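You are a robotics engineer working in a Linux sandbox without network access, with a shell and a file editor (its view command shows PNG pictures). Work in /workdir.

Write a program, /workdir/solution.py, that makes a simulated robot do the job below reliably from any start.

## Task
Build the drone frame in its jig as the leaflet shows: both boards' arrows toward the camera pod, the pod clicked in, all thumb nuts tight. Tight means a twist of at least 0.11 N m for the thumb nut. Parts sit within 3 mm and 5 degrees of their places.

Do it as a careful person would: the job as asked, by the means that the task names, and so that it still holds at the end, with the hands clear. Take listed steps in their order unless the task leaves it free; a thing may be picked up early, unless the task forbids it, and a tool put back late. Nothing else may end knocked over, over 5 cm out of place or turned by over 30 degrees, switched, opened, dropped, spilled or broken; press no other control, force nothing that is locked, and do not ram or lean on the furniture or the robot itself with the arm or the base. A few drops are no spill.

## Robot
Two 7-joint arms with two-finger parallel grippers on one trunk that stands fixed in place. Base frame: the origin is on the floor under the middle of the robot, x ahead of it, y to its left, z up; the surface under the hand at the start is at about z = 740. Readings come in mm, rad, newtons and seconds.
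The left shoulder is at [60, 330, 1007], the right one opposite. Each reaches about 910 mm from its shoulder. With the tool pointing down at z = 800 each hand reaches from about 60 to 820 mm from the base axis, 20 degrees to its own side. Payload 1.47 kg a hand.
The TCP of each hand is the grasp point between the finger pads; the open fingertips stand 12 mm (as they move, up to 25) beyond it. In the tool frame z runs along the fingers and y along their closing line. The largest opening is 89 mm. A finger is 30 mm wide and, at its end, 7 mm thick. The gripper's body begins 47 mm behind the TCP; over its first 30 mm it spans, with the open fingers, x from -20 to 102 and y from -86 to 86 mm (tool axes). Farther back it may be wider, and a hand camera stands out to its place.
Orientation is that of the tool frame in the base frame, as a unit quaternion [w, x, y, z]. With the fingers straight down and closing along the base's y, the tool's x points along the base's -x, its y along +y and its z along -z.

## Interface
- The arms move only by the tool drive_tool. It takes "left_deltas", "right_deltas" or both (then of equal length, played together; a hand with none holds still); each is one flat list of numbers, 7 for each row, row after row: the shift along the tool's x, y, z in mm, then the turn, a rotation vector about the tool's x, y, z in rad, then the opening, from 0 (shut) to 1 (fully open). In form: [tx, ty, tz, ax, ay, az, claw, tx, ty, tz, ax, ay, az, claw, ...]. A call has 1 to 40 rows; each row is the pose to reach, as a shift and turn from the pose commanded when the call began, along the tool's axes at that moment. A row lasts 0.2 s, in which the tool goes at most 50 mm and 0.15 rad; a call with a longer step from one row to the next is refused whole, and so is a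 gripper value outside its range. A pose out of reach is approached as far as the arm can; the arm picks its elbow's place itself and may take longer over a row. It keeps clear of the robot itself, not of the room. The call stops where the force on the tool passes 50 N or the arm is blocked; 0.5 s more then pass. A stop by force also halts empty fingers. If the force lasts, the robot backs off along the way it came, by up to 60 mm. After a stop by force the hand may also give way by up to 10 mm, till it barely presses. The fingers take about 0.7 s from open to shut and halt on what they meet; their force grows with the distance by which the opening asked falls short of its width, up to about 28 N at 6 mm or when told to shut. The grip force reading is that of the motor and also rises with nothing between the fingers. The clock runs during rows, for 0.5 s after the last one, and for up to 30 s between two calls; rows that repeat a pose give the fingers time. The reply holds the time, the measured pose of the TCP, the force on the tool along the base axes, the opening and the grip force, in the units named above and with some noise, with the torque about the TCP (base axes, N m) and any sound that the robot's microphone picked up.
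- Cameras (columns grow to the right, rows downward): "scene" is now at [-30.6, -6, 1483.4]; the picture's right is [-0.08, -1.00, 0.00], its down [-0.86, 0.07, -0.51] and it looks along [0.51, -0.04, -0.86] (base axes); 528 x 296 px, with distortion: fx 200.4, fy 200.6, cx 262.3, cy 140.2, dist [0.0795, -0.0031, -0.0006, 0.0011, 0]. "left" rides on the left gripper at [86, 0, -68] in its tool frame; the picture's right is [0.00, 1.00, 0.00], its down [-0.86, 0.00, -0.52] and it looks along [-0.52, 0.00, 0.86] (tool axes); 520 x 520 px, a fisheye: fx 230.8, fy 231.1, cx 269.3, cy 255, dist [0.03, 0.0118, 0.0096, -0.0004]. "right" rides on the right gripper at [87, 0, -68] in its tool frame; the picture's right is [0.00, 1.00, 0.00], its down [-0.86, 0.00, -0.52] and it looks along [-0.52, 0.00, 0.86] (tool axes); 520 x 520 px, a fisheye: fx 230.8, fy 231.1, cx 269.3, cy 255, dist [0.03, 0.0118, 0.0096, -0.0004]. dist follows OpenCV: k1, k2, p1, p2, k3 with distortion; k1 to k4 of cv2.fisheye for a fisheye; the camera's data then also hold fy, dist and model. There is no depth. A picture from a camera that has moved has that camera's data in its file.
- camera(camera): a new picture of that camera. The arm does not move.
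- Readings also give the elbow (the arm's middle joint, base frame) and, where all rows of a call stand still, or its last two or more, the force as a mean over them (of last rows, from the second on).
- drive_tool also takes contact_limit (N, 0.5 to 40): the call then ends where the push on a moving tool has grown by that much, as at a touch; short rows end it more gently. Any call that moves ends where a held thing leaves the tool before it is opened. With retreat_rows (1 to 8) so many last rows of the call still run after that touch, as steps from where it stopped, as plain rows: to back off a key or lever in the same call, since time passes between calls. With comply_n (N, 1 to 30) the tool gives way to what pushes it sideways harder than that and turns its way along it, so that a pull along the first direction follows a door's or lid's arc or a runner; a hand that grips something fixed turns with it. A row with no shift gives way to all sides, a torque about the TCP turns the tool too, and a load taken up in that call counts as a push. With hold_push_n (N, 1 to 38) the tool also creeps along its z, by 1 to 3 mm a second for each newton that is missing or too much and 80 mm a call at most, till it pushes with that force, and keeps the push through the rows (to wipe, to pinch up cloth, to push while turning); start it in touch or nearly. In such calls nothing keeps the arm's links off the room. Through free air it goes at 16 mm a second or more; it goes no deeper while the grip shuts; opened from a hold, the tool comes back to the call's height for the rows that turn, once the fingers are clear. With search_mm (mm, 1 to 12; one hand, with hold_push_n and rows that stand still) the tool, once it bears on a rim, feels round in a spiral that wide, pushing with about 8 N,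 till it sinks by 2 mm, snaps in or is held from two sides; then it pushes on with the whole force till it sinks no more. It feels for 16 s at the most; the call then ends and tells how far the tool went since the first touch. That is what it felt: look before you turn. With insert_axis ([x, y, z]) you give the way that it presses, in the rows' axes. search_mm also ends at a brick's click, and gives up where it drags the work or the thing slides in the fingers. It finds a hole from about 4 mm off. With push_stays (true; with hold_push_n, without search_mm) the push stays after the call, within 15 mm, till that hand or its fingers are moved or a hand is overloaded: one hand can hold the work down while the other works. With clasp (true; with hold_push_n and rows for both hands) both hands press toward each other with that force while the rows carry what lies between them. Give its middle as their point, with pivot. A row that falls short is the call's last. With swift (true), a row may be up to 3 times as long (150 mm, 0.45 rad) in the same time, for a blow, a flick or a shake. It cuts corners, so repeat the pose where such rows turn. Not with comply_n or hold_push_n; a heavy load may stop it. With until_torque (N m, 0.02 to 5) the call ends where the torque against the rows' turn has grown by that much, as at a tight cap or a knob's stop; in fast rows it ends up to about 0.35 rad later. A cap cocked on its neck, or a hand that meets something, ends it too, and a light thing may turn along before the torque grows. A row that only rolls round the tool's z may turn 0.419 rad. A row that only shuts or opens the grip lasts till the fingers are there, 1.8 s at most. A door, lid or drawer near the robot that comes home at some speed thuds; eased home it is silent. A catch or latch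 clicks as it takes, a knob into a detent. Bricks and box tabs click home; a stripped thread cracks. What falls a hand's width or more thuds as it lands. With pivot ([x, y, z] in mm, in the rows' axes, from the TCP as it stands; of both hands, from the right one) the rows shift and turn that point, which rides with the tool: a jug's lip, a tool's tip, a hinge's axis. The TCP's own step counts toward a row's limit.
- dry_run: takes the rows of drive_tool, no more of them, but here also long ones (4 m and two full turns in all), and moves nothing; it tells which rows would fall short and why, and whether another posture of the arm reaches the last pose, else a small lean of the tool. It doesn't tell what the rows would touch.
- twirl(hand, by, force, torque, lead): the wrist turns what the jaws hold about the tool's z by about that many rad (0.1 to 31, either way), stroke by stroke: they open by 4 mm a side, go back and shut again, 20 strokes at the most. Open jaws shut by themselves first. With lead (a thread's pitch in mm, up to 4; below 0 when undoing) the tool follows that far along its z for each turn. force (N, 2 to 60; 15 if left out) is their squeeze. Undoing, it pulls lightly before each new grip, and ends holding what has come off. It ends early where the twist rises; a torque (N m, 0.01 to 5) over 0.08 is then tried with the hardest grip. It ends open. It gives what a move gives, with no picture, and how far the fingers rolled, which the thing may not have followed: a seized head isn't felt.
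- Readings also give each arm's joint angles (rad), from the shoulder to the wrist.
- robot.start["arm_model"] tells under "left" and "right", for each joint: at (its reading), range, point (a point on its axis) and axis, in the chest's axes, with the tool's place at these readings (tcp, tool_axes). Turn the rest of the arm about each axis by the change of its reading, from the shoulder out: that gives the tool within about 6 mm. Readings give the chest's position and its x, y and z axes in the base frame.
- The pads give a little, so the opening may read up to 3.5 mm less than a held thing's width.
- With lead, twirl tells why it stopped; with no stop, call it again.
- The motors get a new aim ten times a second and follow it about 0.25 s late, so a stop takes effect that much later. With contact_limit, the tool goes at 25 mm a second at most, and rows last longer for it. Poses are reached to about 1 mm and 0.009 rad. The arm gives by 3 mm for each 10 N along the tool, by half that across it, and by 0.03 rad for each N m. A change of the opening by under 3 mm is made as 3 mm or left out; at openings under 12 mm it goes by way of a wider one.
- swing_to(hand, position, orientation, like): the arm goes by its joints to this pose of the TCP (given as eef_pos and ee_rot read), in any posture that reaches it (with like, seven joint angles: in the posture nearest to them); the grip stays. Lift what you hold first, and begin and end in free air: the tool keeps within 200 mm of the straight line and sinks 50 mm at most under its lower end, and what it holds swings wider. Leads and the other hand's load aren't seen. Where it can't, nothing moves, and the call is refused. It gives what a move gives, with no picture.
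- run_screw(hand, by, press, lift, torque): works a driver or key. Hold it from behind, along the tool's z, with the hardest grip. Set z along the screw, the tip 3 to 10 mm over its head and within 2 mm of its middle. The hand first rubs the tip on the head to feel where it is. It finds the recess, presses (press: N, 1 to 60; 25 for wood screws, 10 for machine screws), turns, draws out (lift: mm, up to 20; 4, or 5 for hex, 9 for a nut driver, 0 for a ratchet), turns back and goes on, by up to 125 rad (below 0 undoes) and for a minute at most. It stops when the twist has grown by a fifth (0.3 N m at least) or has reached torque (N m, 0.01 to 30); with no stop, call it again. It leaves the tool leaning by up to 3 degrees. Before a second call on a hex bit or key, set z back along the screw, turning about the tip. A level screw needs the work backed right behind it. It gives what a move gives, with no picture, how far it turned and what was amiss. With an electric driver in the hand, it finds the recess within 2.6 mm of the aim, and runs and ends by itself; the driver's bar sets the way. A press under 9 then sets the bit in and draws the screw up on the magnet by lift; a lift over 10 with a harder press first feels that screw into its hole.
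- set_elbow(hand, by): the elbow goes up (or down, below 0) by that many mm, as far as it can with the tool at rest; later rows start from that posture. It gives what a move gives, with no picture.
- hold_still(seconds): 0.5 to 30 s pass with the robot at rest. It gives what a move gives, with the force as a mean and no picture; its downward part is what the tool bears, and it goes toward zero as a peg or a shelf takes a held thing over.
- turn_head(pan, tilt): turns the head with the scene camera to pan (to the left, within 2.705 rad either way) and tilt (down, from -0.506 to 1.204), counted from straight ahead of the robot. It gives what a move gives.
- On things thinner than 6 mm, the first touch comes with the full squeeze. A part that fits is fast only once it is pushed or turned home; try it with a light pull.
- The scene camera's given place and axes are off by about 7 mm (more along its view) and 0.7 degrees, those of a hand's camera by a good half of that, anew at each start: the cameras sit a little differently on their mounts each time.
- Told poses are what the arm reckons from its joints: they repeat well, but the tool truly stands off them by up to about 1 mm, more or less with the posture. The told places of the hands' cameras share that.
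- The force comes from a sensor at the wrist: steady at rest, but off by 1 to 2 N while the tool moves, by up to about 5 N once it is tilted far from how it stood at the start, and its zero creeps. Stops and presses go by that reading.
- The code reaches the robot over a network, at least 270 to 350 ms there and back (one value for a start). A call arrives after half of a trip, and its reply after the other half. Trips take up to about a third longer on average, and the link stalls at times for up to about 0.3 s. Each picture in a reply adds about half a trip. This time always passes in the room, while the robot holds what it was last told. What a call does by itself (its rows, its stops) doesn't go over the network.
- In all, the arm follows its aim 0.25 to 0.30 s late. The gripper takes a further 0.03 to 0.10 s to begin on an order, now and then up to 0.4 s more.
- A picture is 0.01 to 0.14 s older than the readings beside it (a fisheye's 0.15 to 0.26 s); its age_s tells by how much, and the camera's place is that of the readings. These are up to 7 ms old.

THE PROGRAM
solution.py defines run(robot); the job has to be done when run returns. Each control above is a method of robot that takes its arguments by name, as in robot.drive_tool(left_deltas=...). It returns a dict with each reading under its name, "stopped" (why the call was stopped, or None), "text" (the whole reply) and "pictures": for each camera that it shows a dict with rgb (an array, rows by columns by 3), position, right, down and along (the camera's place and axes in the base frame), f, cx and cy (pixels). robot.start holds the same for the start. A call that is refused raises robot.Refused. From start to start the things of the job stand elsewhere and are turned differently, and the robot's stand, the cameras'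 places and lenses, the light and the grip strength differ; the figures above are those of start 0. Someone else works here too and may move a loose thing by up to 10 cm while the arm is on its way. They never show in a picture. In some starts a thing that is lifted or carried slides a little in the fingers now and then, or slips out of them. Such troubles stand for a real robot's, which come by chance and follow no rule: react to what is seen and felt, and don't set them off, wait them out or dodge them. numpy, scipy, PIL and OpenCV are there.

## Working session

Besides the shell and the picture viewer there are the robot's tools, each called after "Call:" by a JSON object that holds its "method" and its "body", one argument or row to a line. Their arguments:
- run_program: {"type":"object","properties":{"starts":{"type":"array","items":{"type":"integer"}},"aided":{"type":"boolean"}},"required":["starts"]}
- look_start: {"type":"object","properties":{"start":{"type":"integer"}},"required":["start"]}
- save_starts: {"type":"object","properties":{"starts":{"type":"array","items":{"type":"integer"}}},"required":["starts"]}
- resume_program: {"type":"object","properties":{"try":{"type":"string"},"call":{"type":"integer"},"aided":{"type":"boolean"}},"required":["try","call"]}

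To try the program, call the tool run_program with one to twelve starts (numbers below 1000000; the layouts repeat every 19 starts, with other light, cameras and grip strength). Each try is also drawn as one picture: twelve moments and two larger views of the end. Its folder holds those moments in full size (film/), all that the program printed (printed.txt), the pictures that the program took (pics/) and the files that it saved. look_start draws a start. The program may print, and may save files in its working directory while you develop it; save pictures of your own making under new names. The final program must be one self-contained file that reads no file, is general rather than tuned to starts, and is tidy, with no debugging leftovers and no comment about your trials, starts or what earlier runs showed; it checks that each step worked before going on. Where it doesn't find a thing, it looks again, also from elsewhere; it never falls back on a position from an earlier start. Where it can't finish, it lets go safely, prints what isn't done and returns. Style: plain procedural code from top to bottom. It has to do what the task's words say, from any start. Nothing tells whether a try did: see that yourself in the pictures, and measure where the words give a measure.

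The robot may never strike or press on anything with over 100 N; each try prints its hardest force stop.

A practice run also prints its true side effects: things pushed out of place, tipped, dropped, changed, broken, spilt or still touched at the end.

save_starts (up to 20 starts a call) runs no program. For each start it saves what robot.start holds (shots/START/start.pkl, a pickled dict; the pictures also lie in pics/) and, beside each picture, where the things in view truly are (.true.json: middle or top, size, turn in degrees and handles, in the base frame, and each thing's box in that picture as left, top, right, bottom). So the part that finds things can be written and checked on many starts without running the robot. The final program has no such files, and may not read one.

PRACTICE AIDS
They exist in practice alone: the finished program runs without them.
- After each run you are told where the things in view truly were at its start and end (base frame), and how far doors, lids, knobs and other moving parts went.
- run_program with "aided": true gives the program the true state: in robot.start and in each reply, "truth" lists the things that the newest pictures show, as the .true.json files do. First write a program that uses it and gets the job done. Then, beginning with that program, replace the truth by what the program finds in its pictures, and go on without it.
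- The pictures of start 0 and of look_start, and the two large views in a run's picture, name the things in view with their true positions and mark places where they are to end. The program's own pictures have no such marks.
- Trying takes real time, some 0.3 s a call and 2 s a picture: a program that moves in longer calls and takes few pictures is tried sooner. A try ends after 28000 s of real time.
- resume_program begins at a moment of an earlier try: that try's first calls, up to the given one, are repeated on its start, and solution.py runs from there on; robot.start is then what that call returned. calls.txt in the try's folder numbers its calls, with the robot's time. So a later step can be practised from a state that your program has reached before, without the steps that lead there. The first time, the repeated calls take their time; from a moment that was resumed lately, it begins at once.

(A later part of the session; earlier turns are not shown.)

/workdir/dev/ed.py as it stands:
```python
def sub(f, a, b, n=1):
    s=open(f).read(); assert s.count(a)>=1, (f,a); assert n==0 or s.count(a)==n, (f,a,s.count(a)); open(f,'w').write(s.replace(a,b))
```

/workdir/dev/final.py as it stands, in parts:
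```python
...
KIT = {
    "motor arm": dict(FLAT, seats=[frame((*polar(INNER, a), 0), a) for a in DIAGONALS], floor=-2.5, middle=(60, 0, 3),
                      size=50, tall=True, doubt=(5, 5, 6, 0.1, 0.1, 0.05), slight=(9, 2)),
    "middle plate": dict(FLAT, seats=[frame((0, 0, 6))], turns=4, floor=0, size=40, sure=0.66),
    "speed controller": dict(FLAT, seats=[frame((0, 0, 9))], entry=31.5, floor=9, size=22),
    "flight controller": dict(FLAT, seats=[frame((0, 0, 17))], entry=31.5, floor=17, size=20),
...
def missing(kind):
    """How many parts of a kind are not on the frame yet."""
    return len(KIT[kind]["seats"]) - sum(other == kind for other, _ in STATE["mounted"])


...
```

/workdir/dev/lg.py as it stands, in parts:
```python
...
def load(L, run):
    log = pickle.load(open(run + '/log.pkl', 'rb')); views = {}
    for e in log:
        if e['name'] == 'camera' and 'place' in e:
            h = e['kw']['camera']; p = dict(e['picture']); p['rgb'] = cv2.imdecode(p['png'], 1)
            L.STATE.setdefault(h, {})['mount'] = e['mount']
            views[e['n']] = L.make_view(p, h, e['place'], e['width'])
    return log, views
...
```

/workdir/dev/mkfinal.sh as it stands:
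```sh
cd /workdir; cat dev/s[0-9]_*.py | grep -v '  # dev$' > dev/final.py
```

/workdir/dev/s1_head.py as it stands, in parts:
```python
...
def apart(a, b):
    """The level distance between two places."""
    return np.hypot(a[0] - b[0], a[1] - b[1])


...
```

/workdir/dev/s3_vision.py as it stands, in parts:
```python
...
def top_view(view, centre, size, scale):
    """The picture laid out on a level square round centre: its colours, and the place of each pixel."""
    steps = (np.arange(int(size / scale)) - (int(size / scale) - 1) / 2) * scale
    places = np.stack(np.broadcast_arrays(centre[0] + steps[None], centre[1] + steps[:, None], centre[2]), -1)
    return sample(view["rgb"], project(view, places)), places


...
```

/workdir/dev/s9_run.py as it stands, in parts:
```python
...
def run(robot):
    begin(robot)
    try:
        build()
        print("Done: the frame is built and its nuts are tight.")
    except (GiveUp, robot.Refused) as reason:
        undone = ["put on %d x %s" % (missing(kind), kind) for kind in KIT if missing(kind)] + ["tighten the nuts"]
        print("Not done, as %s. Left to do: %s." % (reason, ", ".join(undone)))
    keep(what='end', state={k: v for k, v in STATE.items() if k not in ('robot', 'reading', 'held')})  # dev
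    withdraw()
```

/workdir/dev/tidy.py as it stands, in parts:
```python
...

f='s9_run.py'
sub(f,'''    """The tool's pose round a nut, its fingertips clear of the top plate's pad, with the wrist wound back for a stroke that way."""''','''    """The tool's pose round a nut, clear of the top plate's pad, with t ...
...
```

```bash
cd /workdir/dev; python3 - <<'EOF'
from ed import sub
sub('s9_run.py','''    except (GiveUp, robot.Refused) as reason:
        undone = ["put on %d x %s" % (missing(kind), kind) for kind in KIT if missing(kind)] + ["tighten the nuts"]
        print("Not done, as %s. Left to do: %s." % (reason, ", ".join(undone)))
''','''    except Exception as reason:
        undone = ["put on %d x %s" % (missing(kind), kind) for kind in KIT if missing(kind)] + ["tighten the nuts"]
        print("Not done: %s. Left to do: %s." % (reason, ", ".join(undone)))
''')
EOF
cd ..; sh dev/mkfinal.sh; tail -n 50 dev/final.py; grep -n "#" dev/final.py | grep -v -- "-----" | cut -c1-140; grep -c "" dev/final.py; grep -h "changed" runs/0[23]*/notes.txt | cut -c1-170 | tail -n 25
```

```text
        if attempt == 2 or all(inspect_arm(seat)[2] < 3.5 + 0.5 * attempt for seat in arms):
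            break
        for number in CROSSWISE:
            turn_nut(number, -3.0, 0.4)
    if not all([tighten_nut(number) for number in CROSSWISE]):
        raise GiveUp("not all thumb nuts could be made tight")


# ---------------------------------------------------------------- the job

def build():
    STATE["jig"] = find_jig()
    for hand in HANDS[::-1]:
        use(hand)
        views = study_jig(hand)
        STATE["frame"] = STATE["jig"]
        find_frame(views)
        survey(hand, 0)
    for kind in KIT:
        attempt = 0
        while missing(kind):
            before = missing(kind)
            mount_one(kind, attempt)
            attempt = attempt + 1 if missing(kind) == before else 0
            if attempt > 11:
                raise GiveUp("a %s could not be put on" % kind)
    tighten_nuts()


def withdraw():
    """Sets down what a hand still holds where it was taken, and takes both hands clear."""
    plan, STATE["held"] = STATE["held"], None
    if plan and fly(plan["hand"], shifted(plan["tool"], (0, 0, HOVER))):
        touch_down(plan["hand"], plan["tool"], 6)
    for hand in HANDS:
        if not STATE[hand]["parked"]:
            go(hand, STATE[hand]["aim"], max(STATE[hand]["opening"], width_of(hand) + 8))
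            rise(hand)
            park(hand)


def run(robot):
    begin(robot)
    try:
        build()
        print("Done: the frame is built and its nuts are tight.")
    except Exception as reason:
        undone = ["put on %d x %s" % (missing(kind), kind) for kind in KIT if missing(kind)] + ["tighten the nuts"]
        print("Not done: %s. Left to do: %s." % (reason, ", ".join(undone)))
    withdraw()
94:# What an edge is told by: either of two weightings of red, green and blue that give more inside than outside.
101:OUTER, INNER = 47.0, 21.57      # how far the long and the short bolts stand from the middle
102:MOTOR = 113.43                  # from an arm's inner hole to its motor
236:# The parts in the order of the leaflet.
237:#   seats: their places on the frame; turns: their symmetry; entry: the height at which they meet bolts or clips;
238:#   floor: the fingertips' least height at the seat; middle, size: where they are in their own frame and how far they
239:#   extend; tall: whether they stand in a hand's way; doubt: how far off a rough pose may be; slight: the roll and
240:#   pitch in degrees that pass for level; sure: how well their edges must agree with the pictures
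335:MOUNT = np.eye(4)               # a hand's camera in its tool frame, as it is told
572:OPEN = 88.7                     # the largest opening
574:TRAVEL = TABLE + 125            # the TCP's height on the way: what it holds clears all on the table
575:WRIST = 247.0                   # from the TCP back to the wrist
576:REACH = 709.0                   # from the shoulder to the wrist
577:UPRIGHT = 445.0                 # how far out the wrist is when the upper arm stands upright
578:WRIST_STOP = 16 * DEG           # kept free at both ends of the wrist's one turn
813:# Colours as hue from, hue to (degrees), least saturation, least brightness.
1180:NEVER = 1000.0                  # the cost of what cannot be done
1181:RIM = TABLE + 15                # no tray, rack or peg stands higher
1390:HOVER = 36.0                    # how far over a grasp the hand looks at the part once more
1691:STROKE = 5.6                    # the turn of the wrist from near one stop to near the other
1692:LEAD = 0.7 / (2 * np.pi)        # how far a nut sinks for each rad
1693:THREAD = 35.0                   # the turn that takes a nut down to a hair above the top plate
1694:NUT_GAP = 24.0                  # the opening at which the jaws turn freely round a nut
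1865
[473 789s] changed thumb nut (582.2 -49.9 739.9 | -0.0 t0.0) -> ['(522.4 -85.0 744.8 | -0.0 t0.0)', '(550.5 -119.9 745.1 | 0.0 t0.0)', '(610.0 -39.4 741.6 | -0.0 t0.0)']
[63 128s] changed motor arm (649.6 8.1 751.6 | 7.6 t13.6) -> ['(648.8 12.5 755.1 | 6.5 t6.5)']
[131 235s] changed motor arm (530.1 259.1 763.9 | -10.7 t5.0) -> ['(530.3 252.9 753.3 | -8.6 t0.0)']
[194 338s] changed speed controller (445.4 -213.4 741.3 | 170.5 t0.0) -> ['(444.8 -210.0 753.3 | 70.0 t5.8)']
[208 364s]   NOT TAKEN (448.6 -210.9 777.2 | 71.9 t19.7) stopped in row 8 (right hand): the force on the tool changed by as much as was asked; the commanded pose now lies
[82 163s] changed motor arm (639.8 -87.9 750.1 | 86.2 t71.5) -> ['(638.8 -88.2 747.4 | 85.0 t88.7)']
[222 423s] changed spacer (601.3 -112.6 749.3 | 91.7 t85.6) -> ['(598.7 -112.1 755.2 | 91.2 t78.6)']
[237 451s] changed spacer (602.4 -108.9 752.9 | 94.7 t85.2) -> ['(598.1 -105.8 755.3 | 90.7 t79.8)']
[88 183s] changed motor arm (809.9 4.7 741.7 | -127.1 t85.9) -> ['(813.1 1.9 746.4 | -127.0 t88.7)']
[136 279s] changed spacer (467.4 -243.7 756.3 | 97.1 t88.7) -> ['(474.3 -243.4 748.5 | 97.7 t82.7)']
[79 152s] changed motor arm (664.3 -142.0 749.5 | 75.7 t73.7) -> ['(663.2 -140.7 747.8 | 74.9 t88.2)']
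[130 255s] changed spacer (332.2 -116.3 755.2 | 151.6 t89.1) -> ['(331.5 -111.4 746.8 | 152.1 t88.3)']
[89 178s] changed motor arm (870.2 85.9 762.5 | -103.0 t60.4) -> ['(873.9 84.6 746.9 | -104.8 t79.2)']
[218 408s] changed camera pod (807.6 -62.0 766.8 | 41.7 t61.6) -> ['(808.1 -61.5 771.3 | 41.8 t60.9)']
[316 618s] changed thumb nut (343.6 -0.2 750.2 | -165.0 t0.0) -> ['(328.1 -2.8 742.6 | -0.0 t0.0)']
[89 187s] changed thumb nut (358.0 -99.3 739.6 | 180.0 t0.0) -> ['(365.3 -98.6 747.6 | -92.5 t90.0)']
[135 282s] changed thumb nut (358.0 -99.3 739.6 | 180.0 t0.0) -> ['(352.9 -96.8 751.1 | 88.3 t90.0)']
[158 331s] changed thumb nut (444.0 -99.3 749.6 | 75.0 t0.0) -> ['(496.2 -310.5 742.3 | -0.0 t0.0)', '(342.6 -486.5 739.5 | 0.0 t0.0)', '(520.0 -547.0 738.2 | 0.0 t0.0)']
[282 564s] changed thumb nut (358.0 -99.3 739.6 | 180.0 t0.0) -> ['(363.9 -101.3 747.8 | -91.3 t90.0)']
[306 613s] changed thumb nut (358.0 -54.3 739.6 | 90.0 t0.0) -> ['(443.3 -99.0 750.5 | -0.0 t0.0)', '(326.5 -30.8 746.9 | -167.0 t90.0)', '(427.1 -365.3 740.8 | -0.0 t0.0
[136 263s] changed thumb nut (307.5 -49.8 739.5 | 180.0 t0.0) -> ['(300.4 -50.3 748.4 | 90.0 t90.0)']
[206 399s] changed thumb nut (393.5 -49.8 749.5 | 180.0 t0.0) -> ['(395.1 -53.7 750.4 | -90.6 t90.0)']
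[282 547s] changed thumb nut (393.5 -49.8 749.5 | 180.0 t0.0) -> ['(395.4 -51.8 750.1 | -89.6 t90.0)']
[89 178s] changed thumb nut (544.0 -49.3 750.0 | 165.0 t0.0) -> ['(546.1 -49.8 748.2 | -113.2 t90.0)']
[213 412s] changed motor arm (471.1 164.9 744.8 | -9.8 t10.2) -> ['(470.7 164.3 753.9 | -9.5 t0.0)']
```

```bash
cd /workdir; cp dev/final.py solution.py; cp dev/final.py dev/sol_final1.py; python3 -m py_compile solution.py && python3 dev/lint.py solution.py; grep -n "note(\|keep(\|open(\|pickle" solution.py; rm -rf __pycache__; sed -n '1,5p;100,104p' runs/032_start55/calls.txt | cut -c1-220; df -h /workdir | tail -1
```

```text
unused top ['run']
1 3.2 s drive_tool
2 5.6 s swing_to
3 7.0 s drive_tool
4 8.4 s hold_still
5 8.7 s camera
100 191.2 s drive_tool
101 192.5 s drive_tool
102 194.4 s drive_tool
103 195.8 s hold_still
104 196.1 s camera
/dev/vda        252G  6.7G   75G   9% /
```

Call:
{"method": "run_program", "body": {
  "starts": [57,58,60,61]
}}

```text
start 57: the program ran to its end; ended at 1291 s after 733 calls; force stops 0; side effects: none; picture: runs/034_start57/film.png
truly, at the start (base frame, mm): motor arm middle [459.0, 372.0, 772.0], turned 0.0 degrees; motor arm middle [459.0, 314.0, 772.0], turned 0.0 degrees; motor arm middle [586.0, 238.0, 759.0], turned -73.0 degrees; motor arm middle [459.0, 198.0, 772.0], turned 0.0 degrees; middle plate middle [318.0, 215.0, 755.0], turned -90.0 degrees; top plate middle [318.0, 332.0, 756.0], turned -90.0 degrees; speed controller middle [318.0, -210.0, 757.0], turned -90.0 degrees; flight controller middle [318.0, -292.0, 757.0], turned -90.0 degrees; spacer middle [554.0, -316.0, 754.0], turned -164.0 degrees; spacer middle [508.0, -143.0, 754.0], turned -92.0 degrees; spacer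 middle [587.0, -167.0, 754.0], turned -20.0 degrees; spacer middle [607.0, -214.0, 754.0], turned -113.0 degrees; thumb nut middle [255.0, -242.0, 745.0], turned -139.0 degrees; thumb nut middle [405.0, -145.0, 745.0], turned -20.0 degrees; thumb nut middle [420.0, -277.0, 751.0], turned 47.0 degrees; thumb nut middle [406.0, -342.0, 751.0], turned -34.0 degrees
truly, at the end (base frame, mm): motor arm middle [372.0, -56.0, 772.0], turned -135.0 degrees; motor arm middle [487.0, -58.0, 772.0], turned -46.0 degrees; motor arm middle [373.0, 60.0, 772.0], turned 134.0 degrees; motor arm middle [489.0, 58.0, 772.0], turned 44.0 degrees; middle plate middle [431.0, 1.0, 760.0], turned -91.0 degrees; top plate middle [430.0, -18.0, 793.0], turned -91.0 degrees; speed controller middle [430.0, 1.0, 766.0], turned -91.0 degrees; spacer middle [464.0, 34.0, 776.0], turned 152.0 degrees; spacer middle [397.0, -31.0, 776.0], turned -91.0 degrees; spacer middle [398.0, 34.0, 776.0], turned 57.0 degrees; spacer middle [462.0, -32.0, 776.0], turned 96.0 degrees; thumb nut middle [397.0, -31.0, 798.0], turned -64.0 degrees; thumb nut middle [397.0, 35.0, 798.0], turned 25.0 degrees; thumb nut middle [463.0, -32.0, 798.0], turned -63.0 degrees; camera pod middle [431.0, 75.0, 774.0], turned -90.0 degrees; large kit tray middle [400.0, 285.0, 747.0], turned -90.0 degrees
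Done: the frame is built and its nuts are tight.

start 58: the program ran to its end; ended at 1514 s after 809 calls; force stops 0; side effects: none; picture: runs/034_start58/film.png
truly, at the start (base frame, mm): motor arm middle [564.0, 275.0, 772.0], turned -4.0 degrees; motor arm middle [560.0, 217.0, 772.0], turned -4.0 degrees; motor arm middle [556.0, 159.0, 772.0], turned -4.0 degrees; motor arm middle [568.0, 74.0, 772.0], turned 21.0 degrees; middle plate middle [412.0, 128.0, 755.0], turned -94.0 degrees; top plate middle [420.0, 245.0, 756.0], turned -94.0 degrees; speed controller middle [418.0, -310.0, 757.0], turned -90.0 degrees; flight controller middle [418.0, -392.0, 757.0], turned -90.0 degrees; spacer middle [638.0, -248.0, 754.0], turned 132.0 degrees; spacer middle [656.0, -451.0, 754.0], turned -8.0 degrees; spacer middle [574.0, -304.0, 759.0], turned 97.0 degrees; spacer middle [638.0, -284.0, 754.0], turned 96.0 degrees; thumb nut middle [497.0, -308.0, 751.0], turned 75.0 degrees; thumb nut middle [344.0, -487.0, 745.0], turned -84.0 degrees; thumb nut middle [521.0, -546.0, 745.0], turned 114.0 degrees; thumb nut middle [360.0, -356.0, 745.0], turned 120.0 degrees
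truly, at the end (base frame, mm): motor arm middle [473.0, -158.0, 772.0], turned -134.0 degrees; motor arm middle [473.0, -41.0, 772.0], turned 135.0 degrees; motor arm middle [588.0, -157.0, 772.0], turned -44.0 degrees; motor arm middle [589.0, -41.0, 772.0], turned 45.0 degrees; middle plate middle [530.0, -99.0, 760.0], turned 90.0 degrees; top plate middle [531.0, -118.0, 793.0], turned -90.0 degrees; speed controller middle [530.0, -99.0, 766.0], turned -90.0 degrees; spacer middle [563.0, -66.0, 776.0], turned -66.0 degrees; spacer middle [563.0, -132.0, 776.0], turned -70.0 degrees; spacer middle [498.0, -132.0, 776.0], turned -164.0 degrees; spacer middle [498.0, -66.0, 776.0], turned 21.0 degrees; thumb nut middle [564.0, -66.0, 798.0], turned 76.0 degrees; camera pod middle [531.0, -25.0, 774.0], turned -90.0 degrees; hardware tray middle [500.0, -362.0, 748.0], turned -90.0 degrees; large kit tray middle [499.0, 192.0, 747.0], turned -94.0 degrees
Done: the frame is built and its nuts are tight.

start 60: the program ran to its end; ended at 1402 s after 751 calls; force stops 0; side effects: none; picture: runs/034_start60/film.png
truly, at the start (base frame, mm): motor arm middle [506.0, 319.0, 772.0], turned -2.0 degrees; motor arm middle [505.0, 261.0, 772.0], turned -2.0 degrees; motor arm middle [503.0, 203.0, 772.0], turned -2.0 degrees; motor arm middle [647.0, 145.0, 759.0], turned 108.0 degrees; middle plate middle [361.0, 166.0, 755.0], turned -92.0 degrees; top plate middle [364.0, 283.0, 756.0], turned -92.0 degrees; speed controller middle [368.0, -260.0, 757.0], turned -90.0 degrees; flight controller middle [368.0, -342.0, 757.0], turned -90.0 degrees; spacer middle [664.0, -197.0, 754.0], turned -86.0 degrees; spacer middle [659.0,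 -283.0, 754.0], turned 151.0 degrees; spacer middle [607.0, -324.0, 754.0], turned -164.0 degrees; spacer middle [639.0, -248.0, 754.0], turned 74.0 degrees; thumb nut middle [476.0, -233.0, 751.0], turned -32.0 degrees; thumb nut middle [420.0, -273.0, 751.0], turned -166.0 degrees; thumb nut middle [294.0, -341.0, 745.0], turned 88.0 degrees; thumb nut middle [444.0, -339.0, 751.0], turned 123.0 degrees
truly, at the end (base frame, mm): motor arm middle [538.0, -107.0, 772.0], turned -45.0 degrees; motor arm middle [539.0, 8.0, 772.0], turned 45.0 degrees; motor arm middle [423.0, 9.0, 772.0], turned 135.0 degrees; motor arm middle [422.0, -108.0, 772.0], turned -134.0 degrees; middle plate middle [480.0, -49.0, 760.0], turned 179.0 degrees; top plate middle [480.0, -68.0, 793.0], turned -90.0 degrees; spacer middle [513.0, -82.0, 776.0], turned 77.0 degrees; spacer middle [447.0, -82.0, 776.0], turned 47.0 degrees; spacer middle [513.0, -16.0, 776.0], turned -29.0 degrees; spacer middle [448.0, -16.0, 776.0], turned -31.0 degrees; thumb nut middle [447.0, -16.0, 798.0], turned -61.0 degrees; thumb nut middle [513.0, -82.0, 798.0], turned -109.0 degrees; thumb nut middle [447.0, -82.0, 798.0], turned 107.0 degrees; camera pod middle [481.0, 25.0, 774.0], turned -91.0 degrees; hardware tray middle [450.0, -312.0, 748.0], turned -90.0 degrees; large kit tray middle [445.0, 234.0, 747.0], turned -92.0 degrees
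Done: the frame is built and its nuts are tight.

start 61: the program ran to its end; ended at 1398 s after 775 calls; force stops 0; side effects: none; picture: runs/034_start61/film.png
truly, at the start (base frame, mm): motor arm middle [645.0, 370.0, 771.0], turned -2.0 degrees; motor arm middle [678.0, 246.0, 759.0], turned 87.0 degrees; motor arm middle [574.0, 308.0, 772.0], turned 6.0 degrees; motor arm middle [559.0, 198.0, 772.0], turned 0.0 degrees; middle plate middle [418.0, 215.0, 755.0], turned -90.0 degrees; top plate middle [418.0, 332.0, 756.0], turned -90.0 degrees; speed controller middle [418.0, -210.0, 757.0], turned -90.0 degrees; flight controller middle [418.0, -292.0, 757.0], turned -90.0 degrees; spacer middle [574.0, -207.0, 759.0], turned 163.0 degrees; spacer middle [653.0, -206.0, 754.0], turned -90.0 degrees; spacer middle [740.0, -163.0, 754.0], turned 1.0 degrees; spacer middle [660.0, -291.0, 754.0], turned -143.0 degrees; thumb nut middle [403.0, -150.0, 745.0], turned -66.0 degrees; thumb nut middle [461.0, -174.0, 751.0], turned 106.0 degrees; thumb nut middle [462.0, -383.0, 745.0], turned 2.0 degrees; thumb nut middle [349.0, -140.0, 745.0], turned 17.0 degrees
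truly, at the end (base frame, mm): motor arm middle [588.0, -57.0, 772.0], turned -45.0 degrees; motor arm middle [588.0, 59.0, 772.0], turned 45.0 degrees; motor arm middle [471.0, -56.0, 772.0], turned -135.0 degrees; motor arm middle [472.0, 60.0, 772.0], turned 134.0 degrees; middle plate middle [530.0, 1.0, 760.0], turned -90.0 degrees; top plate middle [529.0, -17.0, 793.0], turned -91.0 degrees; speed controller middle [530.0, 1.0, 766.0], turned -90.0 degrees; spacer middle [563.0, 35.0, 776.0], turned -69.0 degrees; spacer middle [497.0, 35.0, 776.0], turned -25.0 degrees; spacer middle [563.0, -32.0, 776.0], turned 126.0 degrees; spacer middle [497.0, -31.0, 776.0], turned -129.0 degrees; thumb nut middle [562.0, -32.0, 798.0], turned 79.0 degrees; thumb nut middle [563.0, 34.0, 798.0], turned -39.0 degrees; thumb nut middle [497.0, 35.0, 798.0], turned -15.0 degrees; camera pod middle [531.0, 75.0, 774.0], turned -90.0 degrees; large kit tray middle [500.0, 285.0, 747.0], turned -90.0 degrees
Done: the frame is built and its nuts are tight.
```

View /workdir/runs/034_start57/film.png

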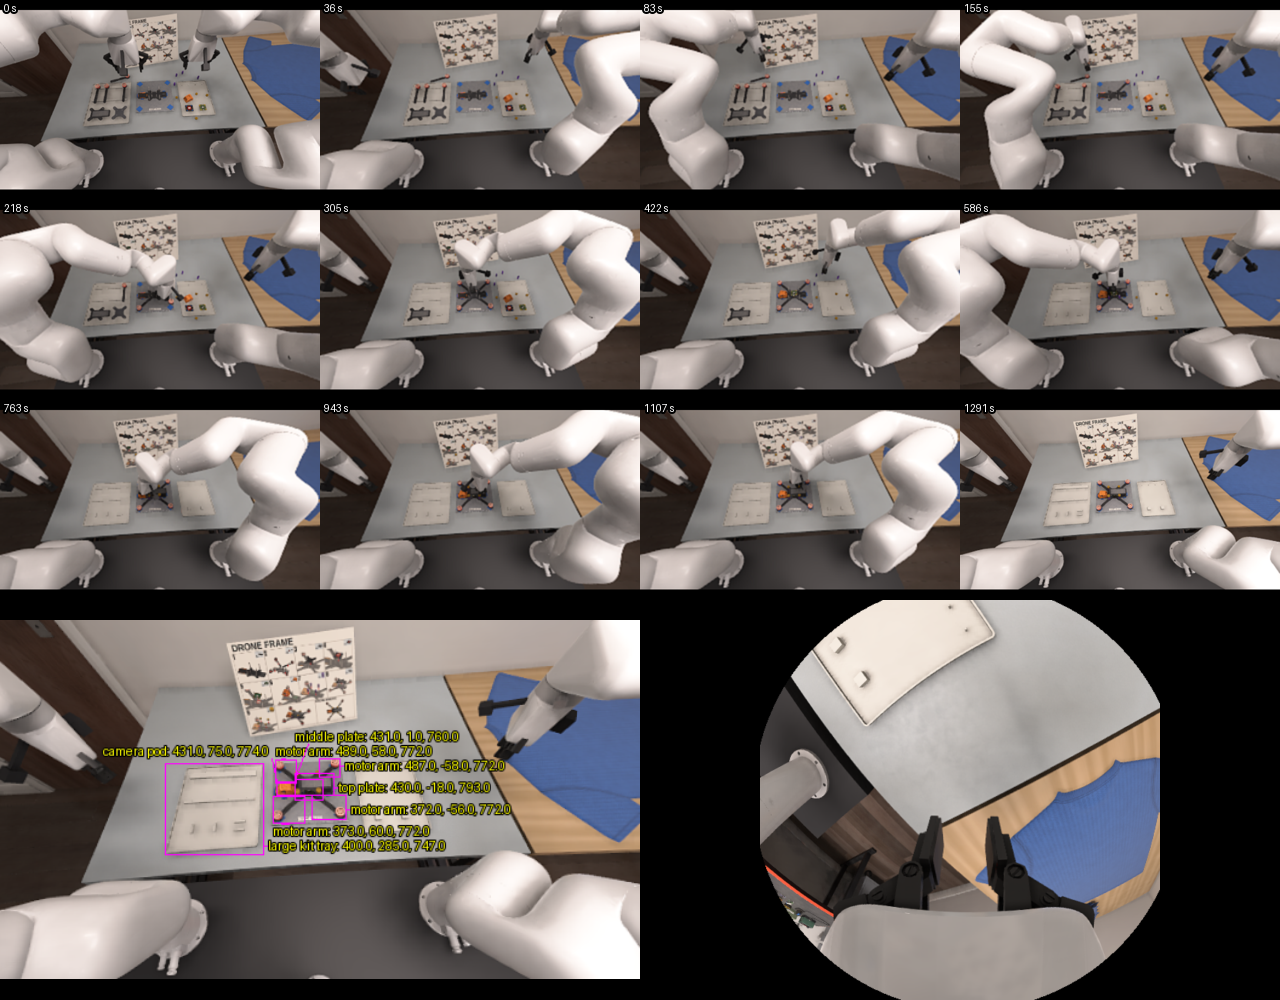

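```bash
cd /workdir; ls runs | tail -9; ls runs/034_start57 runs/034_start57/film; ls runs/034_start57/pics | wc -l; ls runs/034_start57/pics | tail -4; grep -n -A12 "def nut_truth" dev/exp*.py | head -40; grep -h "tight" runs/032*/notes.txt | cut -c1-200
```

```text
031_start5
032_start55
032_start56
032_start59
032_start67
034_start57
034_start58
034_start60
034_start61
runs/034_start57:
calls.txt
film
film.png
pics
printed.txt
solution.py

runs/034_start57/film:
00_0s.png
01_36s.png
02_83s.png
03_155s.png
04_218s.png
05_305s.png
06_422s.png
07_586s.png
08_763s.png
09_943s.png
10_1107s.png
11_1291s.png
266
742_right.json
742_right.png
766_right.json
766_right.png
[697 1317s]   tight [ 8 12  7  2 -4  8 15 15 23] zero 0.04 snap
[719 1345s]   tight [ 5  5  9  9  9 12 17 20 21] zero 0.03 snap
[739 1372s]   tight [ 4  8 11 12 16 17 21] zero 0.04 snap
[761 1400s]   tight [ 2  3  6  6  9 11 16 22 24] zero 0.04 snap
[678 1327s]   tight [ 3  5  5  6  1  0  9  7 14 11 17 18 19] zero 0.01 snap
[701 1357s]   tight [ 5 -2  4 10 10  7 11 13 17 19] zero 0.01 snap
[726 1390s]   tight [-2 -1  0  3  4  3  8 10 11 14 18 21] zero 0.01 snap
[751 1424s]   tight [ 1  6  7  5  6  1 -4  9  4 15 16 23] zero 0.0 snap
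[739 1433s]   tight [ 8 16 16 20] zero 0.02 snap
[762 1463s]   tight [ 3  0  4  4  6 13  8 15 17 19] zero 0.01 snap
[784 1493s]   tight [-1 -1  3  5  9 15 12 19 22] zero 0.02 snap
[808 1525s]   tight [ 4  6  9 11  6  5 -5  8 18 19 20] zero 0.01 snap
[698 1296s]   tight [ 4 10  7  9 14 18 14  7  6  2  0 18 17 15] zero 0.03 snap
[720 1324s]   tight [-2  4 11 12  8 13 15 17 25] zero 0.03 snap
[739 1349s]   tight [ 7  9 12 17 20 14] zero 0.02 snap
[762 1378s]   tight [ 5  7  7 11  3  1  8 12 19 20] zero 0.02 snap
```

```bash
cd /workdir; cat runs/034_start57/pics/$(ls runs/034_start57/pics | grep json | sed -n 20p); cat > dev/check.py <<'EOF'
import sys, glob, json, cv2, numpy as np
sys.path.insert(0, 'dev'); import final as L
def view(p):
    c = json.load(open(p[:-4] + '.json')); eye = np.eye(4)
    eye[:3, :3] = np.array([c['right'], c['down'], c['along']]).T; eye[:3, 3] = c['position']
    return dict(rgb=cv2.imread(p).astype(np.float32), eye=eye, f=np.array([c['f'], c.get('fy', c['f'])]), centre=np.array([c['cx'], c['cy']]), dist=np.array(c['dist']))
rows = []
for arg in sys.argv[1:]:
    run, x, y = arg.split(','); c = np.array([float(x), float(y) + 12, 776.])
    pics = sorted([p for p in glob.glob('runs/%s/pics/*.png' % run) if 'scene' not in p], key=lambda p: int(p.split('/')[-1].split('_')[0]))
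    tiles = []
    for p in pics:
        v = view(p)
        if L.apart(v['eye'][:3, 3], c) > 170: continue
        t = np.clip(L.top_view(v, c, 190, 0.6)[0], 0, 255).astype(np.uint8).transpose(1, 0, 2)[::-1, ::-1].copy()
        hsv = cv2.cvtColor(t, cv2.COLOR_BGR2HSV)
        orange = ((hsv[..., 0] > 7) & (hsv[..., 0] < 19) & (hsv[..., 1] > 140) & (hsv[..., 2] > 90))[100:216, :110].sum()
        cv2.putText(t, run[4:] + ' ' + p.split('/')[-1][:-4], (3, 12), 0, 0.42, (0, 255, 0), 1)
        tiles.append((orange, t))
    first = next(i for i, (o, t) in enumerate(tiles) if o > 2500 and all(oo > 600 for oo, _ in tiles[i:i + 3]))
    rows.append(np.hstack([tiles[i][1] for i in (first - 2, first + 1, first + 4, -3, -1)]))
cv2.imwrite('tmp/check.png', np.vstack(rows))
EOF
OMP_NUM_THREADS=1 python3 dev/check.py 034_start57,431,1 034_start58,530,-99 034_start60,480,-49 034_start61,530,1
```

```text
{"position": [369.3, 391.4, 984.6], "right": [0.7065, 0.7077, 0.0053], "down": [0.6053, -0.6082, 0.5135], "along": [0.3666, -0.3596, -0.8581], "f": 230.8, "cx": 269.3, "cy": 255.0, "fy": 231.1, "dist": [0.03, 0.0118, 0.0096, -0.0004], "model": "fisheye", "age_s": 0.219}
```

View /workdir/tmp/check.png

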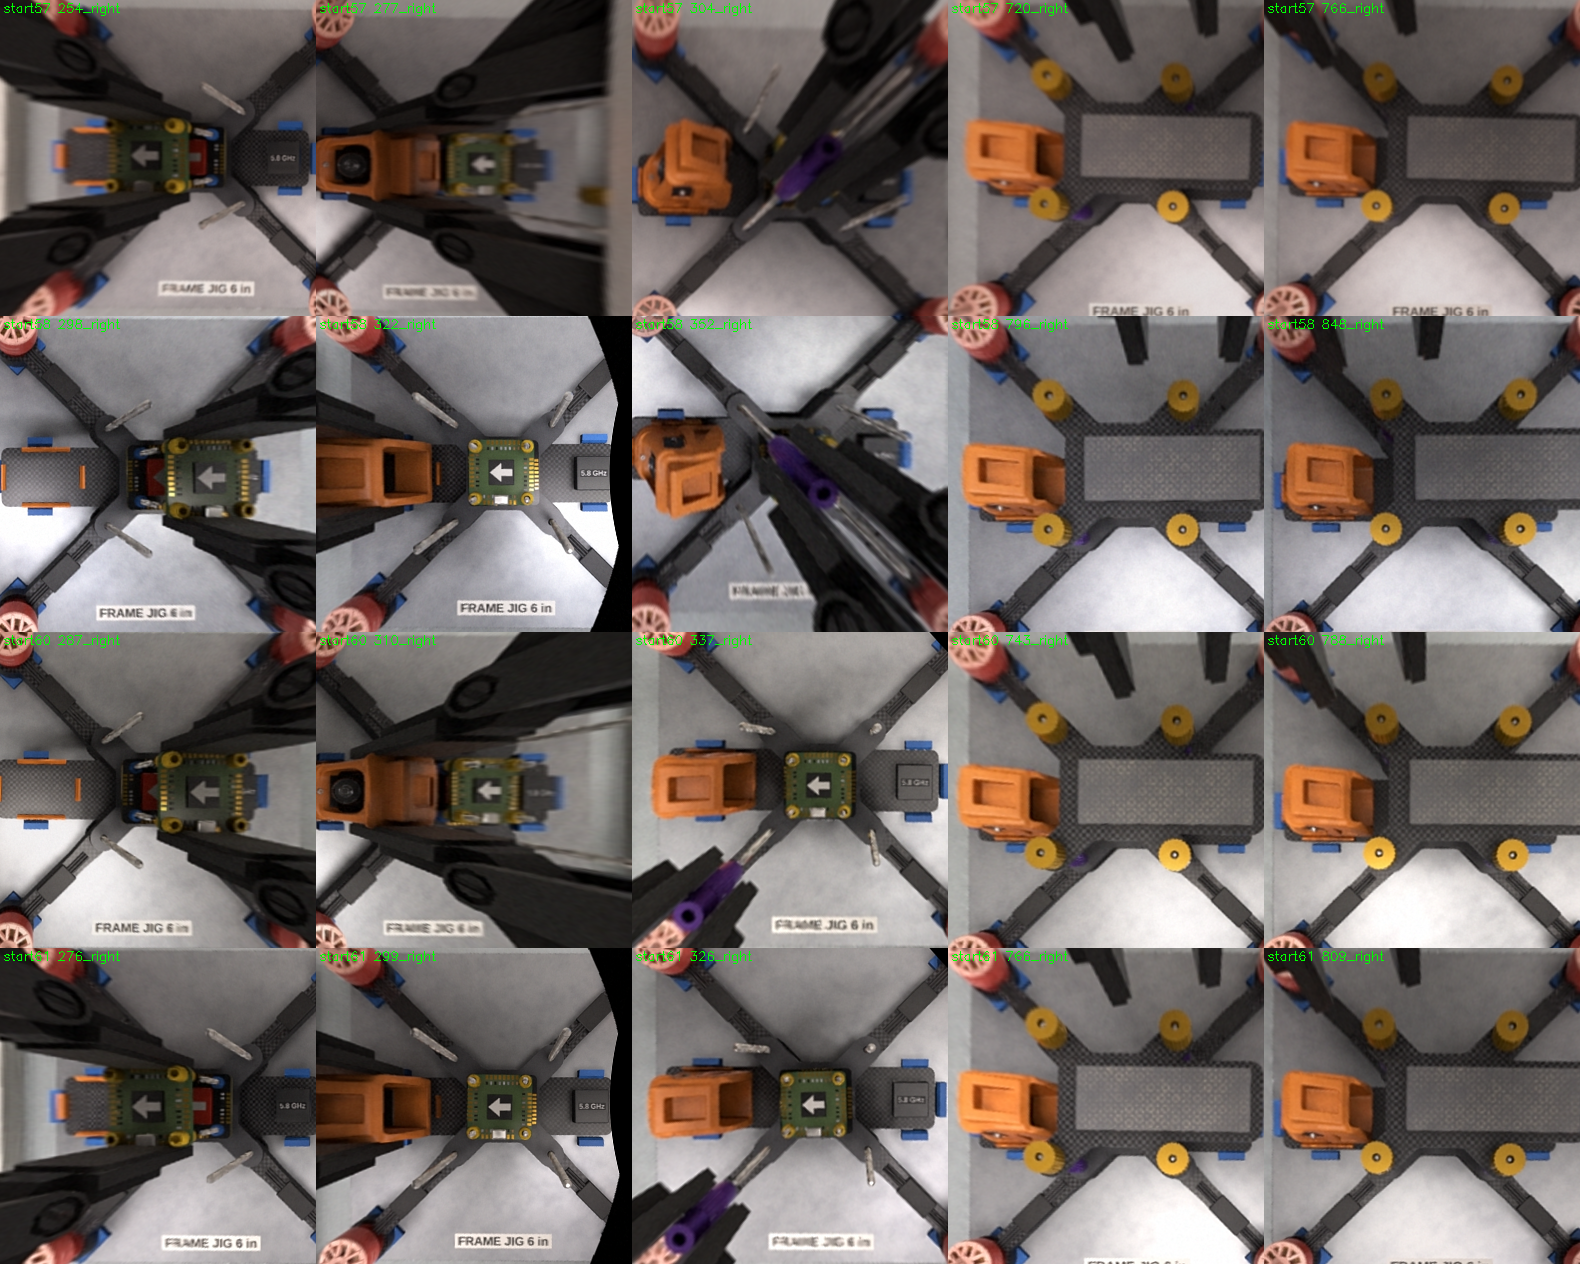

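Call:
{"method": "run_program", "body": {
  "starts": [62,63,64,65]
}}

```text
start 62: the program ran to its end; ended at 1488 s after 821 calls; force stops 0; side effects: none; picture: runs/035_start62/film.png
truly, at the start (base frame, mm): motor arm middle [659.0, 322.0, 772.0], turned 0.0 degrees; motor arm middle [659.0, 264.0, 772.0], turned 0.0 degrees; motor arm middle [659.0, 206.0, 772.0], turned 0.0 degrees; motor arm middle [772.0, 112.0, 767.0], turned 27.0 degrees; middle plate middle [518.0, 165.0, 755.0], turned -90.0 degrees; top plate middle [518.0, 282.0, 756.0], turned -90.0 degrees; speed controller middle [524.0, -248.0, 757.0], turned -88.0 degrees; flight controller middle [526.0, -330.0, 757.0], turned -88.0 degrees; spacer middle [681.0, -230.0, 759.0], turned -74.0 degrees; spacer middle [684.0, -330.0, 759.0], turned -110.0 degrees; spacer middle [802.0, -355.0, 754.0], turned -83.0 degrees; thumb nut middle [590.0, -431.0, 745.0], turned -61.0 degrees; thumb nut middle [570.0, -216.0, 751.0], turned -136.0 degrees; thumb nut middle [522.0, -432.0, 745.0], turned 154.0 degrees; thumb nut middle [705.0, -435.0, 745.0], turned -93.0 degrees; camera pod middle [605.0, -335.0, 766.0], turned 82.0 degrees
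truly, at the end (base frame, mm): motor arm middle [689.0, 9.0, 772.0], turned 45.0 degrees; motor arm middle [688.0, -107.0, 772.0], turned -46.0 degrees; motor arm middle [572.0, -106.0, 772.0], turned -134.0 degrees; motor arm middle [573.0, 10.0, 772.0], turned 135.0 degrees; middle plate middle [630.0, -49.0, 760.0], turned -91.0 degrees; top plate middle [629.0, -67.0, 793.0], turned -90.0 degrees; speed controller middle [630.0, -49.0, 766.0], turned -91.0 degrees; flight controller middle [629.0, -49.0, 774.0], turned -91.0 degrees; spacer middle [597.0, -15.0, 776.0], turned -158.0 degrees; spacer middle [663.0, -16.0, 776.0], turned -125.0 degrees; spacer middle [663.0, -82.0, 776.0], turned -153.0 degrees; spacer middle [597.0, -81.0, 776.0], turned -53.0 degrees; thumb nut middle [597.0, -81.0, 798.0], turned -61.0 degrees; thumb nut middle [597.0, -15.0, 798.0], turned -167.0 degrees; thumb nut middle [663.0, -16.0, 798.0], turned 7.0 degrees; thumb nut middle [663.0, -82.0, 798.0], turned -92.0 degrees
Done: the frame is built and its nuts are tight.

start 63: the program ran to its end; ended at 1361 s after 772 calls; force stops 0; side effects: none; picture: runs/035_start63/film.png
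truly, at the start (base frame, mm): motor arm middle [556.0, 417.0, 772.0], turned -1.0 degrees; motor arm middle [690.0, 368.0, 759.0], turned 104.0 degrees; motor arm middle [555.0, 301.0, 772.0], turned -1.0 degrees; motor arm middle [591.0, 228.0, 772.0], turned 20.0 degrees; middle plate middle [413.0, 262.0, 755.0], turned -91.0 degrees; top plate middle [414.0, 379.0, 756.0], turned -91.0 degrees; speed controller middle [446.0, -291.0, 757.0], turned 0.0 degrees; flight controller middle [528.0, -291.0, 757.0], turned 0.0 degrees; spacer middle [669.0, -121.0, 754.0], turned 5.0 degrees; spacer middle [642.0, -215.0, 754.0], turned -122.0 degrees; spacer middle [416.0, -87.0, 759.0], turned 68.0 degrees; spacer middle [734.0, -152.0, 754.0], turned 61.0 degrees; thumb nut middle [464.0, -232.0, 751.0], turned -154.0 degrees; thumb nut middle [460.0, -107.0, 751.0], turned -22.0 degrees; thumb nut middle [342.0, -276.0, 745.0], turned 140.0 degrees; thumb nut middle [531.0, -102.0, 751.0], turned -28.0 degrees
truly, at the end (base frame, mm): motor arm middle [474.0, -10.0, 772.0], turned -134.0 degrees; motor arm middle [472.0, 106.0, 772.0], turned 136.0 degrees; motor arm middle [588.0, -10.0, 772.0], turned -45.0 degrees; motor arm middle [588.0, 107.0, 772.0], turned 45.0 degrees; middle plate middle [531.0, 49.0, 760.0], turned 90.0 degrees; top plate middle [531.0, 30.0, 793.0], turned -90.0 degrees; speed controller middle [531.0, 48.0, 766.0], turned -90.0 degrees; spacer middle [498.0, 16.0, 776.0], turned 109.0 degrees; spacer middle [564.0, 81.0, 776.0], turned 44.0 degrees; spacer middle [498.0, 81.0, 776.0], turned -23.0 degrees; thumb nut middle [564.0, 82.0, 798.0], turned -178.0 degrees; thumb nut middle [564.0, 16.0, 798.0], turned -55.0 degrees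; thumb nut middle [498.0, 16.0, 798.0], turned 148.0 degrees; thumb nut middle [498.0, 82.0, 798.0], turned -63.0 degrees; camera pod middle [531.0, 123.0, 774.0], turned -89.0 degrees; large kit tray middle [496.0, 331.0, 747.0], turned -91.0 degrees
Done: the frame is built and its nuts are tight.

start 64: the program ran to its end; ended at 1498 s after 854 calls; force stops 0; side effects: none; picture: runs/035_start64/film.png
truly, at the start (base frame, mm): motor arm middle [636.0, 291.0, 759.0], turned -119.0 degrees; motor arm middle [543.0, 409.0, 768.0], turned -102.0 degrees; motor arm middle [509.0, 308.0, 772.0], turned -4.0 degrees; motor arm middle [505.0, 250.0, 772.0], turned -4.0 degrees; middle plate middle [365.0, 276.0, 755.0], turned -94.0 degrees; top plate middle [373.0, 393.0, 756.0], turned -94.0 degrees; speed controller middle [368.0, -160.0, 757.0], turned -90.0 degrees; flight controller middle [368.0, -242.0, 757.0], turned -90.0 degrees; spacer middle [637.0, -101.0, 754.0], turned 177.0 degrees; spacer middle [610.0, -318.0, 754.0], turned -101.0 degrees; spacer middle [604.0, -196.0, 754.0], turned 91.0 degrees; spacer middle [687.0, -224.0, 754.0], turned 86.0 degrees; thumb nut middle [427.0, -123.0, 751.0], turned 35.0 degrees; thumb nut middle [437.0, -259.0, 751.0], turned -71.0 degrees; thumb nut middle [293.0, -147.0, 745.0], turned -125.0 degrees; thumb nut middle [436.0, -334.0, 745.0], turned -116.0 degrees
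truly, at the end (base frame, mm): motor arm middle [423.0, 107.0, 772.0], turned 135.0 degrees; motor arm middle [538.0, 107.0, 772.0], turned 45.0 degrees; motor arm middle [422.0, -9.0, 772.0], turned -135.0 degrees; motor arm middle [536.0, -11.0, 772.0], turned -47.0 degrees; middle plate middle [480.0, 48.0, 760.0], turned 89.0 degrees; top plate middle [479.0, 30.0, 793.0], turned -91.0 degrees; speed controller middle [480.0, 48.0, 766.0], turned -91.0 degrees; spacer middle [447.0, 16.0, 776.0], turned -79.0 degrees; spacer middle [513.0, 82.0, 776.0], turned -103.0 degrees; spacer middle [448.0, 82.0, 776.0], turned 28.0 degrees; spacer middle [512.0, 16.0, 776.0], turned 132.0 degrees; thumb nut middle [513.0, 82.0, 798.0], turned 0.0 degrees; thumb nut middle [447.0, 16.0, 798.0], turned -63.0 degrees; thumb nut middle [447.0, 82.0, 798.0], turned 138.0 degrees; thumb nut middle [513.0, 16.0, 798.0], turned -136.0 degrees; camera pod middle [481.0, 123.0, 774.0], turned -91.0 degrees
Done: the frame is built and its nuts are tight.

start 65: the program ran to its end; ended at 1401 s after 766 calls; force stops 0; side effects: none; picture: runs/035_start65/film.png
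truly, at the start (base frame, mm): motor arm middle [548.0, 418.0, 772.0], turned -2.0 degrees; motor arm middle [546.0, 360.0, 772.0], turned -2.0 degrees; motor arm middle [696.0, 330.0, 759.0], turned -108.0 degrees; motor arm middle [542.0, 245.0, 772.0], turned -2.0 degrees; middle plate middle [401.0, 267.0, 755.0], turned -92.0 degrees; top plate middle [405.0, 383.0, 756.0], turned -92.0 degrees; speed controller middle [418.0, -160.0, 757.0], turned -90.0 degrees; flight controller middle [418.0, -242.0, 757.0], turned -90.0 degrees; spacer middle [651.0, -244.0, 754.0], turned -158.0 degrees; spacer middle [659.0, -203.0, 754.0], turned -25.0 degrees; spacer middle [613.0, -224.0, 759.0], turned -5.0 degrees; spacer middle [656.0, -132.0, 754.0], turned 32.0 degrees; thumb nut middle [493.0, -187.0, 751.0], turned -15.0 degrees; thumb nut middle [504.0, -149.0, 751.0], turned 48.0 degrees; thumb nut middle [407.0, -95.0, 745.0], turned -92.0 degrees; thumb nut middle [556.0, -239.0, 751.0], turned 65.0 degrees
truly, at the end (base frame, mm): motor arm middle [473.0, -7.0, 772.0], turned -134.0 degrees; motor arm middle [589.0, 109.0, 772.0], turned 45.0 degrees; motor arm middle [473.0, 109.0, 772.0], turned 135.0 degrees; motor arm middle [588.0, -8.0, 772.0], turned -46.0 degrees; middle plate middle [531.0, 51.0, 760.0], turned -90.0 degrees; top plate middle [531.0, 32.0, 793.0], turned -90.0 degrees; speed controller middle [530.0, 51.0, 766.0], turned -90.0 degrees; spacer middle [498.0, 84.0, 776.0], turned 50.0 degrees; spacer middle [563.0, 84.0, 776.0], turned -66.0 degrees; spacer middle [498.0, 18.0, 776.0], turned 33.0 degrees; thumb nut middle [564.0, 84.0, 798.0], turned -67.0 degrees; thumb nut middle [563.0, 18.0, 798.0], turned 21.0 degrees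; thumb nut middle [498.0, 84.0, 798.0], turned 76.0 degrees; thumb nut middle [497.0, 18.0, 798.0], turned 69.0 degrees; camera pod middle [531.0, 125.0, 774.0], turned -90.0 degrees; large kit tray middle [486.0, 334.0, 747.0], turned -92.0 degrees
Done: the frame is built and its nuts are tight.
```

```bash
cd /workdir; OMP_NUM_THREADS=1 python3 dev/check.py 035_start62,630,-49 035_start63,531,49 035_start64,480,48 035_start65,531,51
```

```text
(no output)
```

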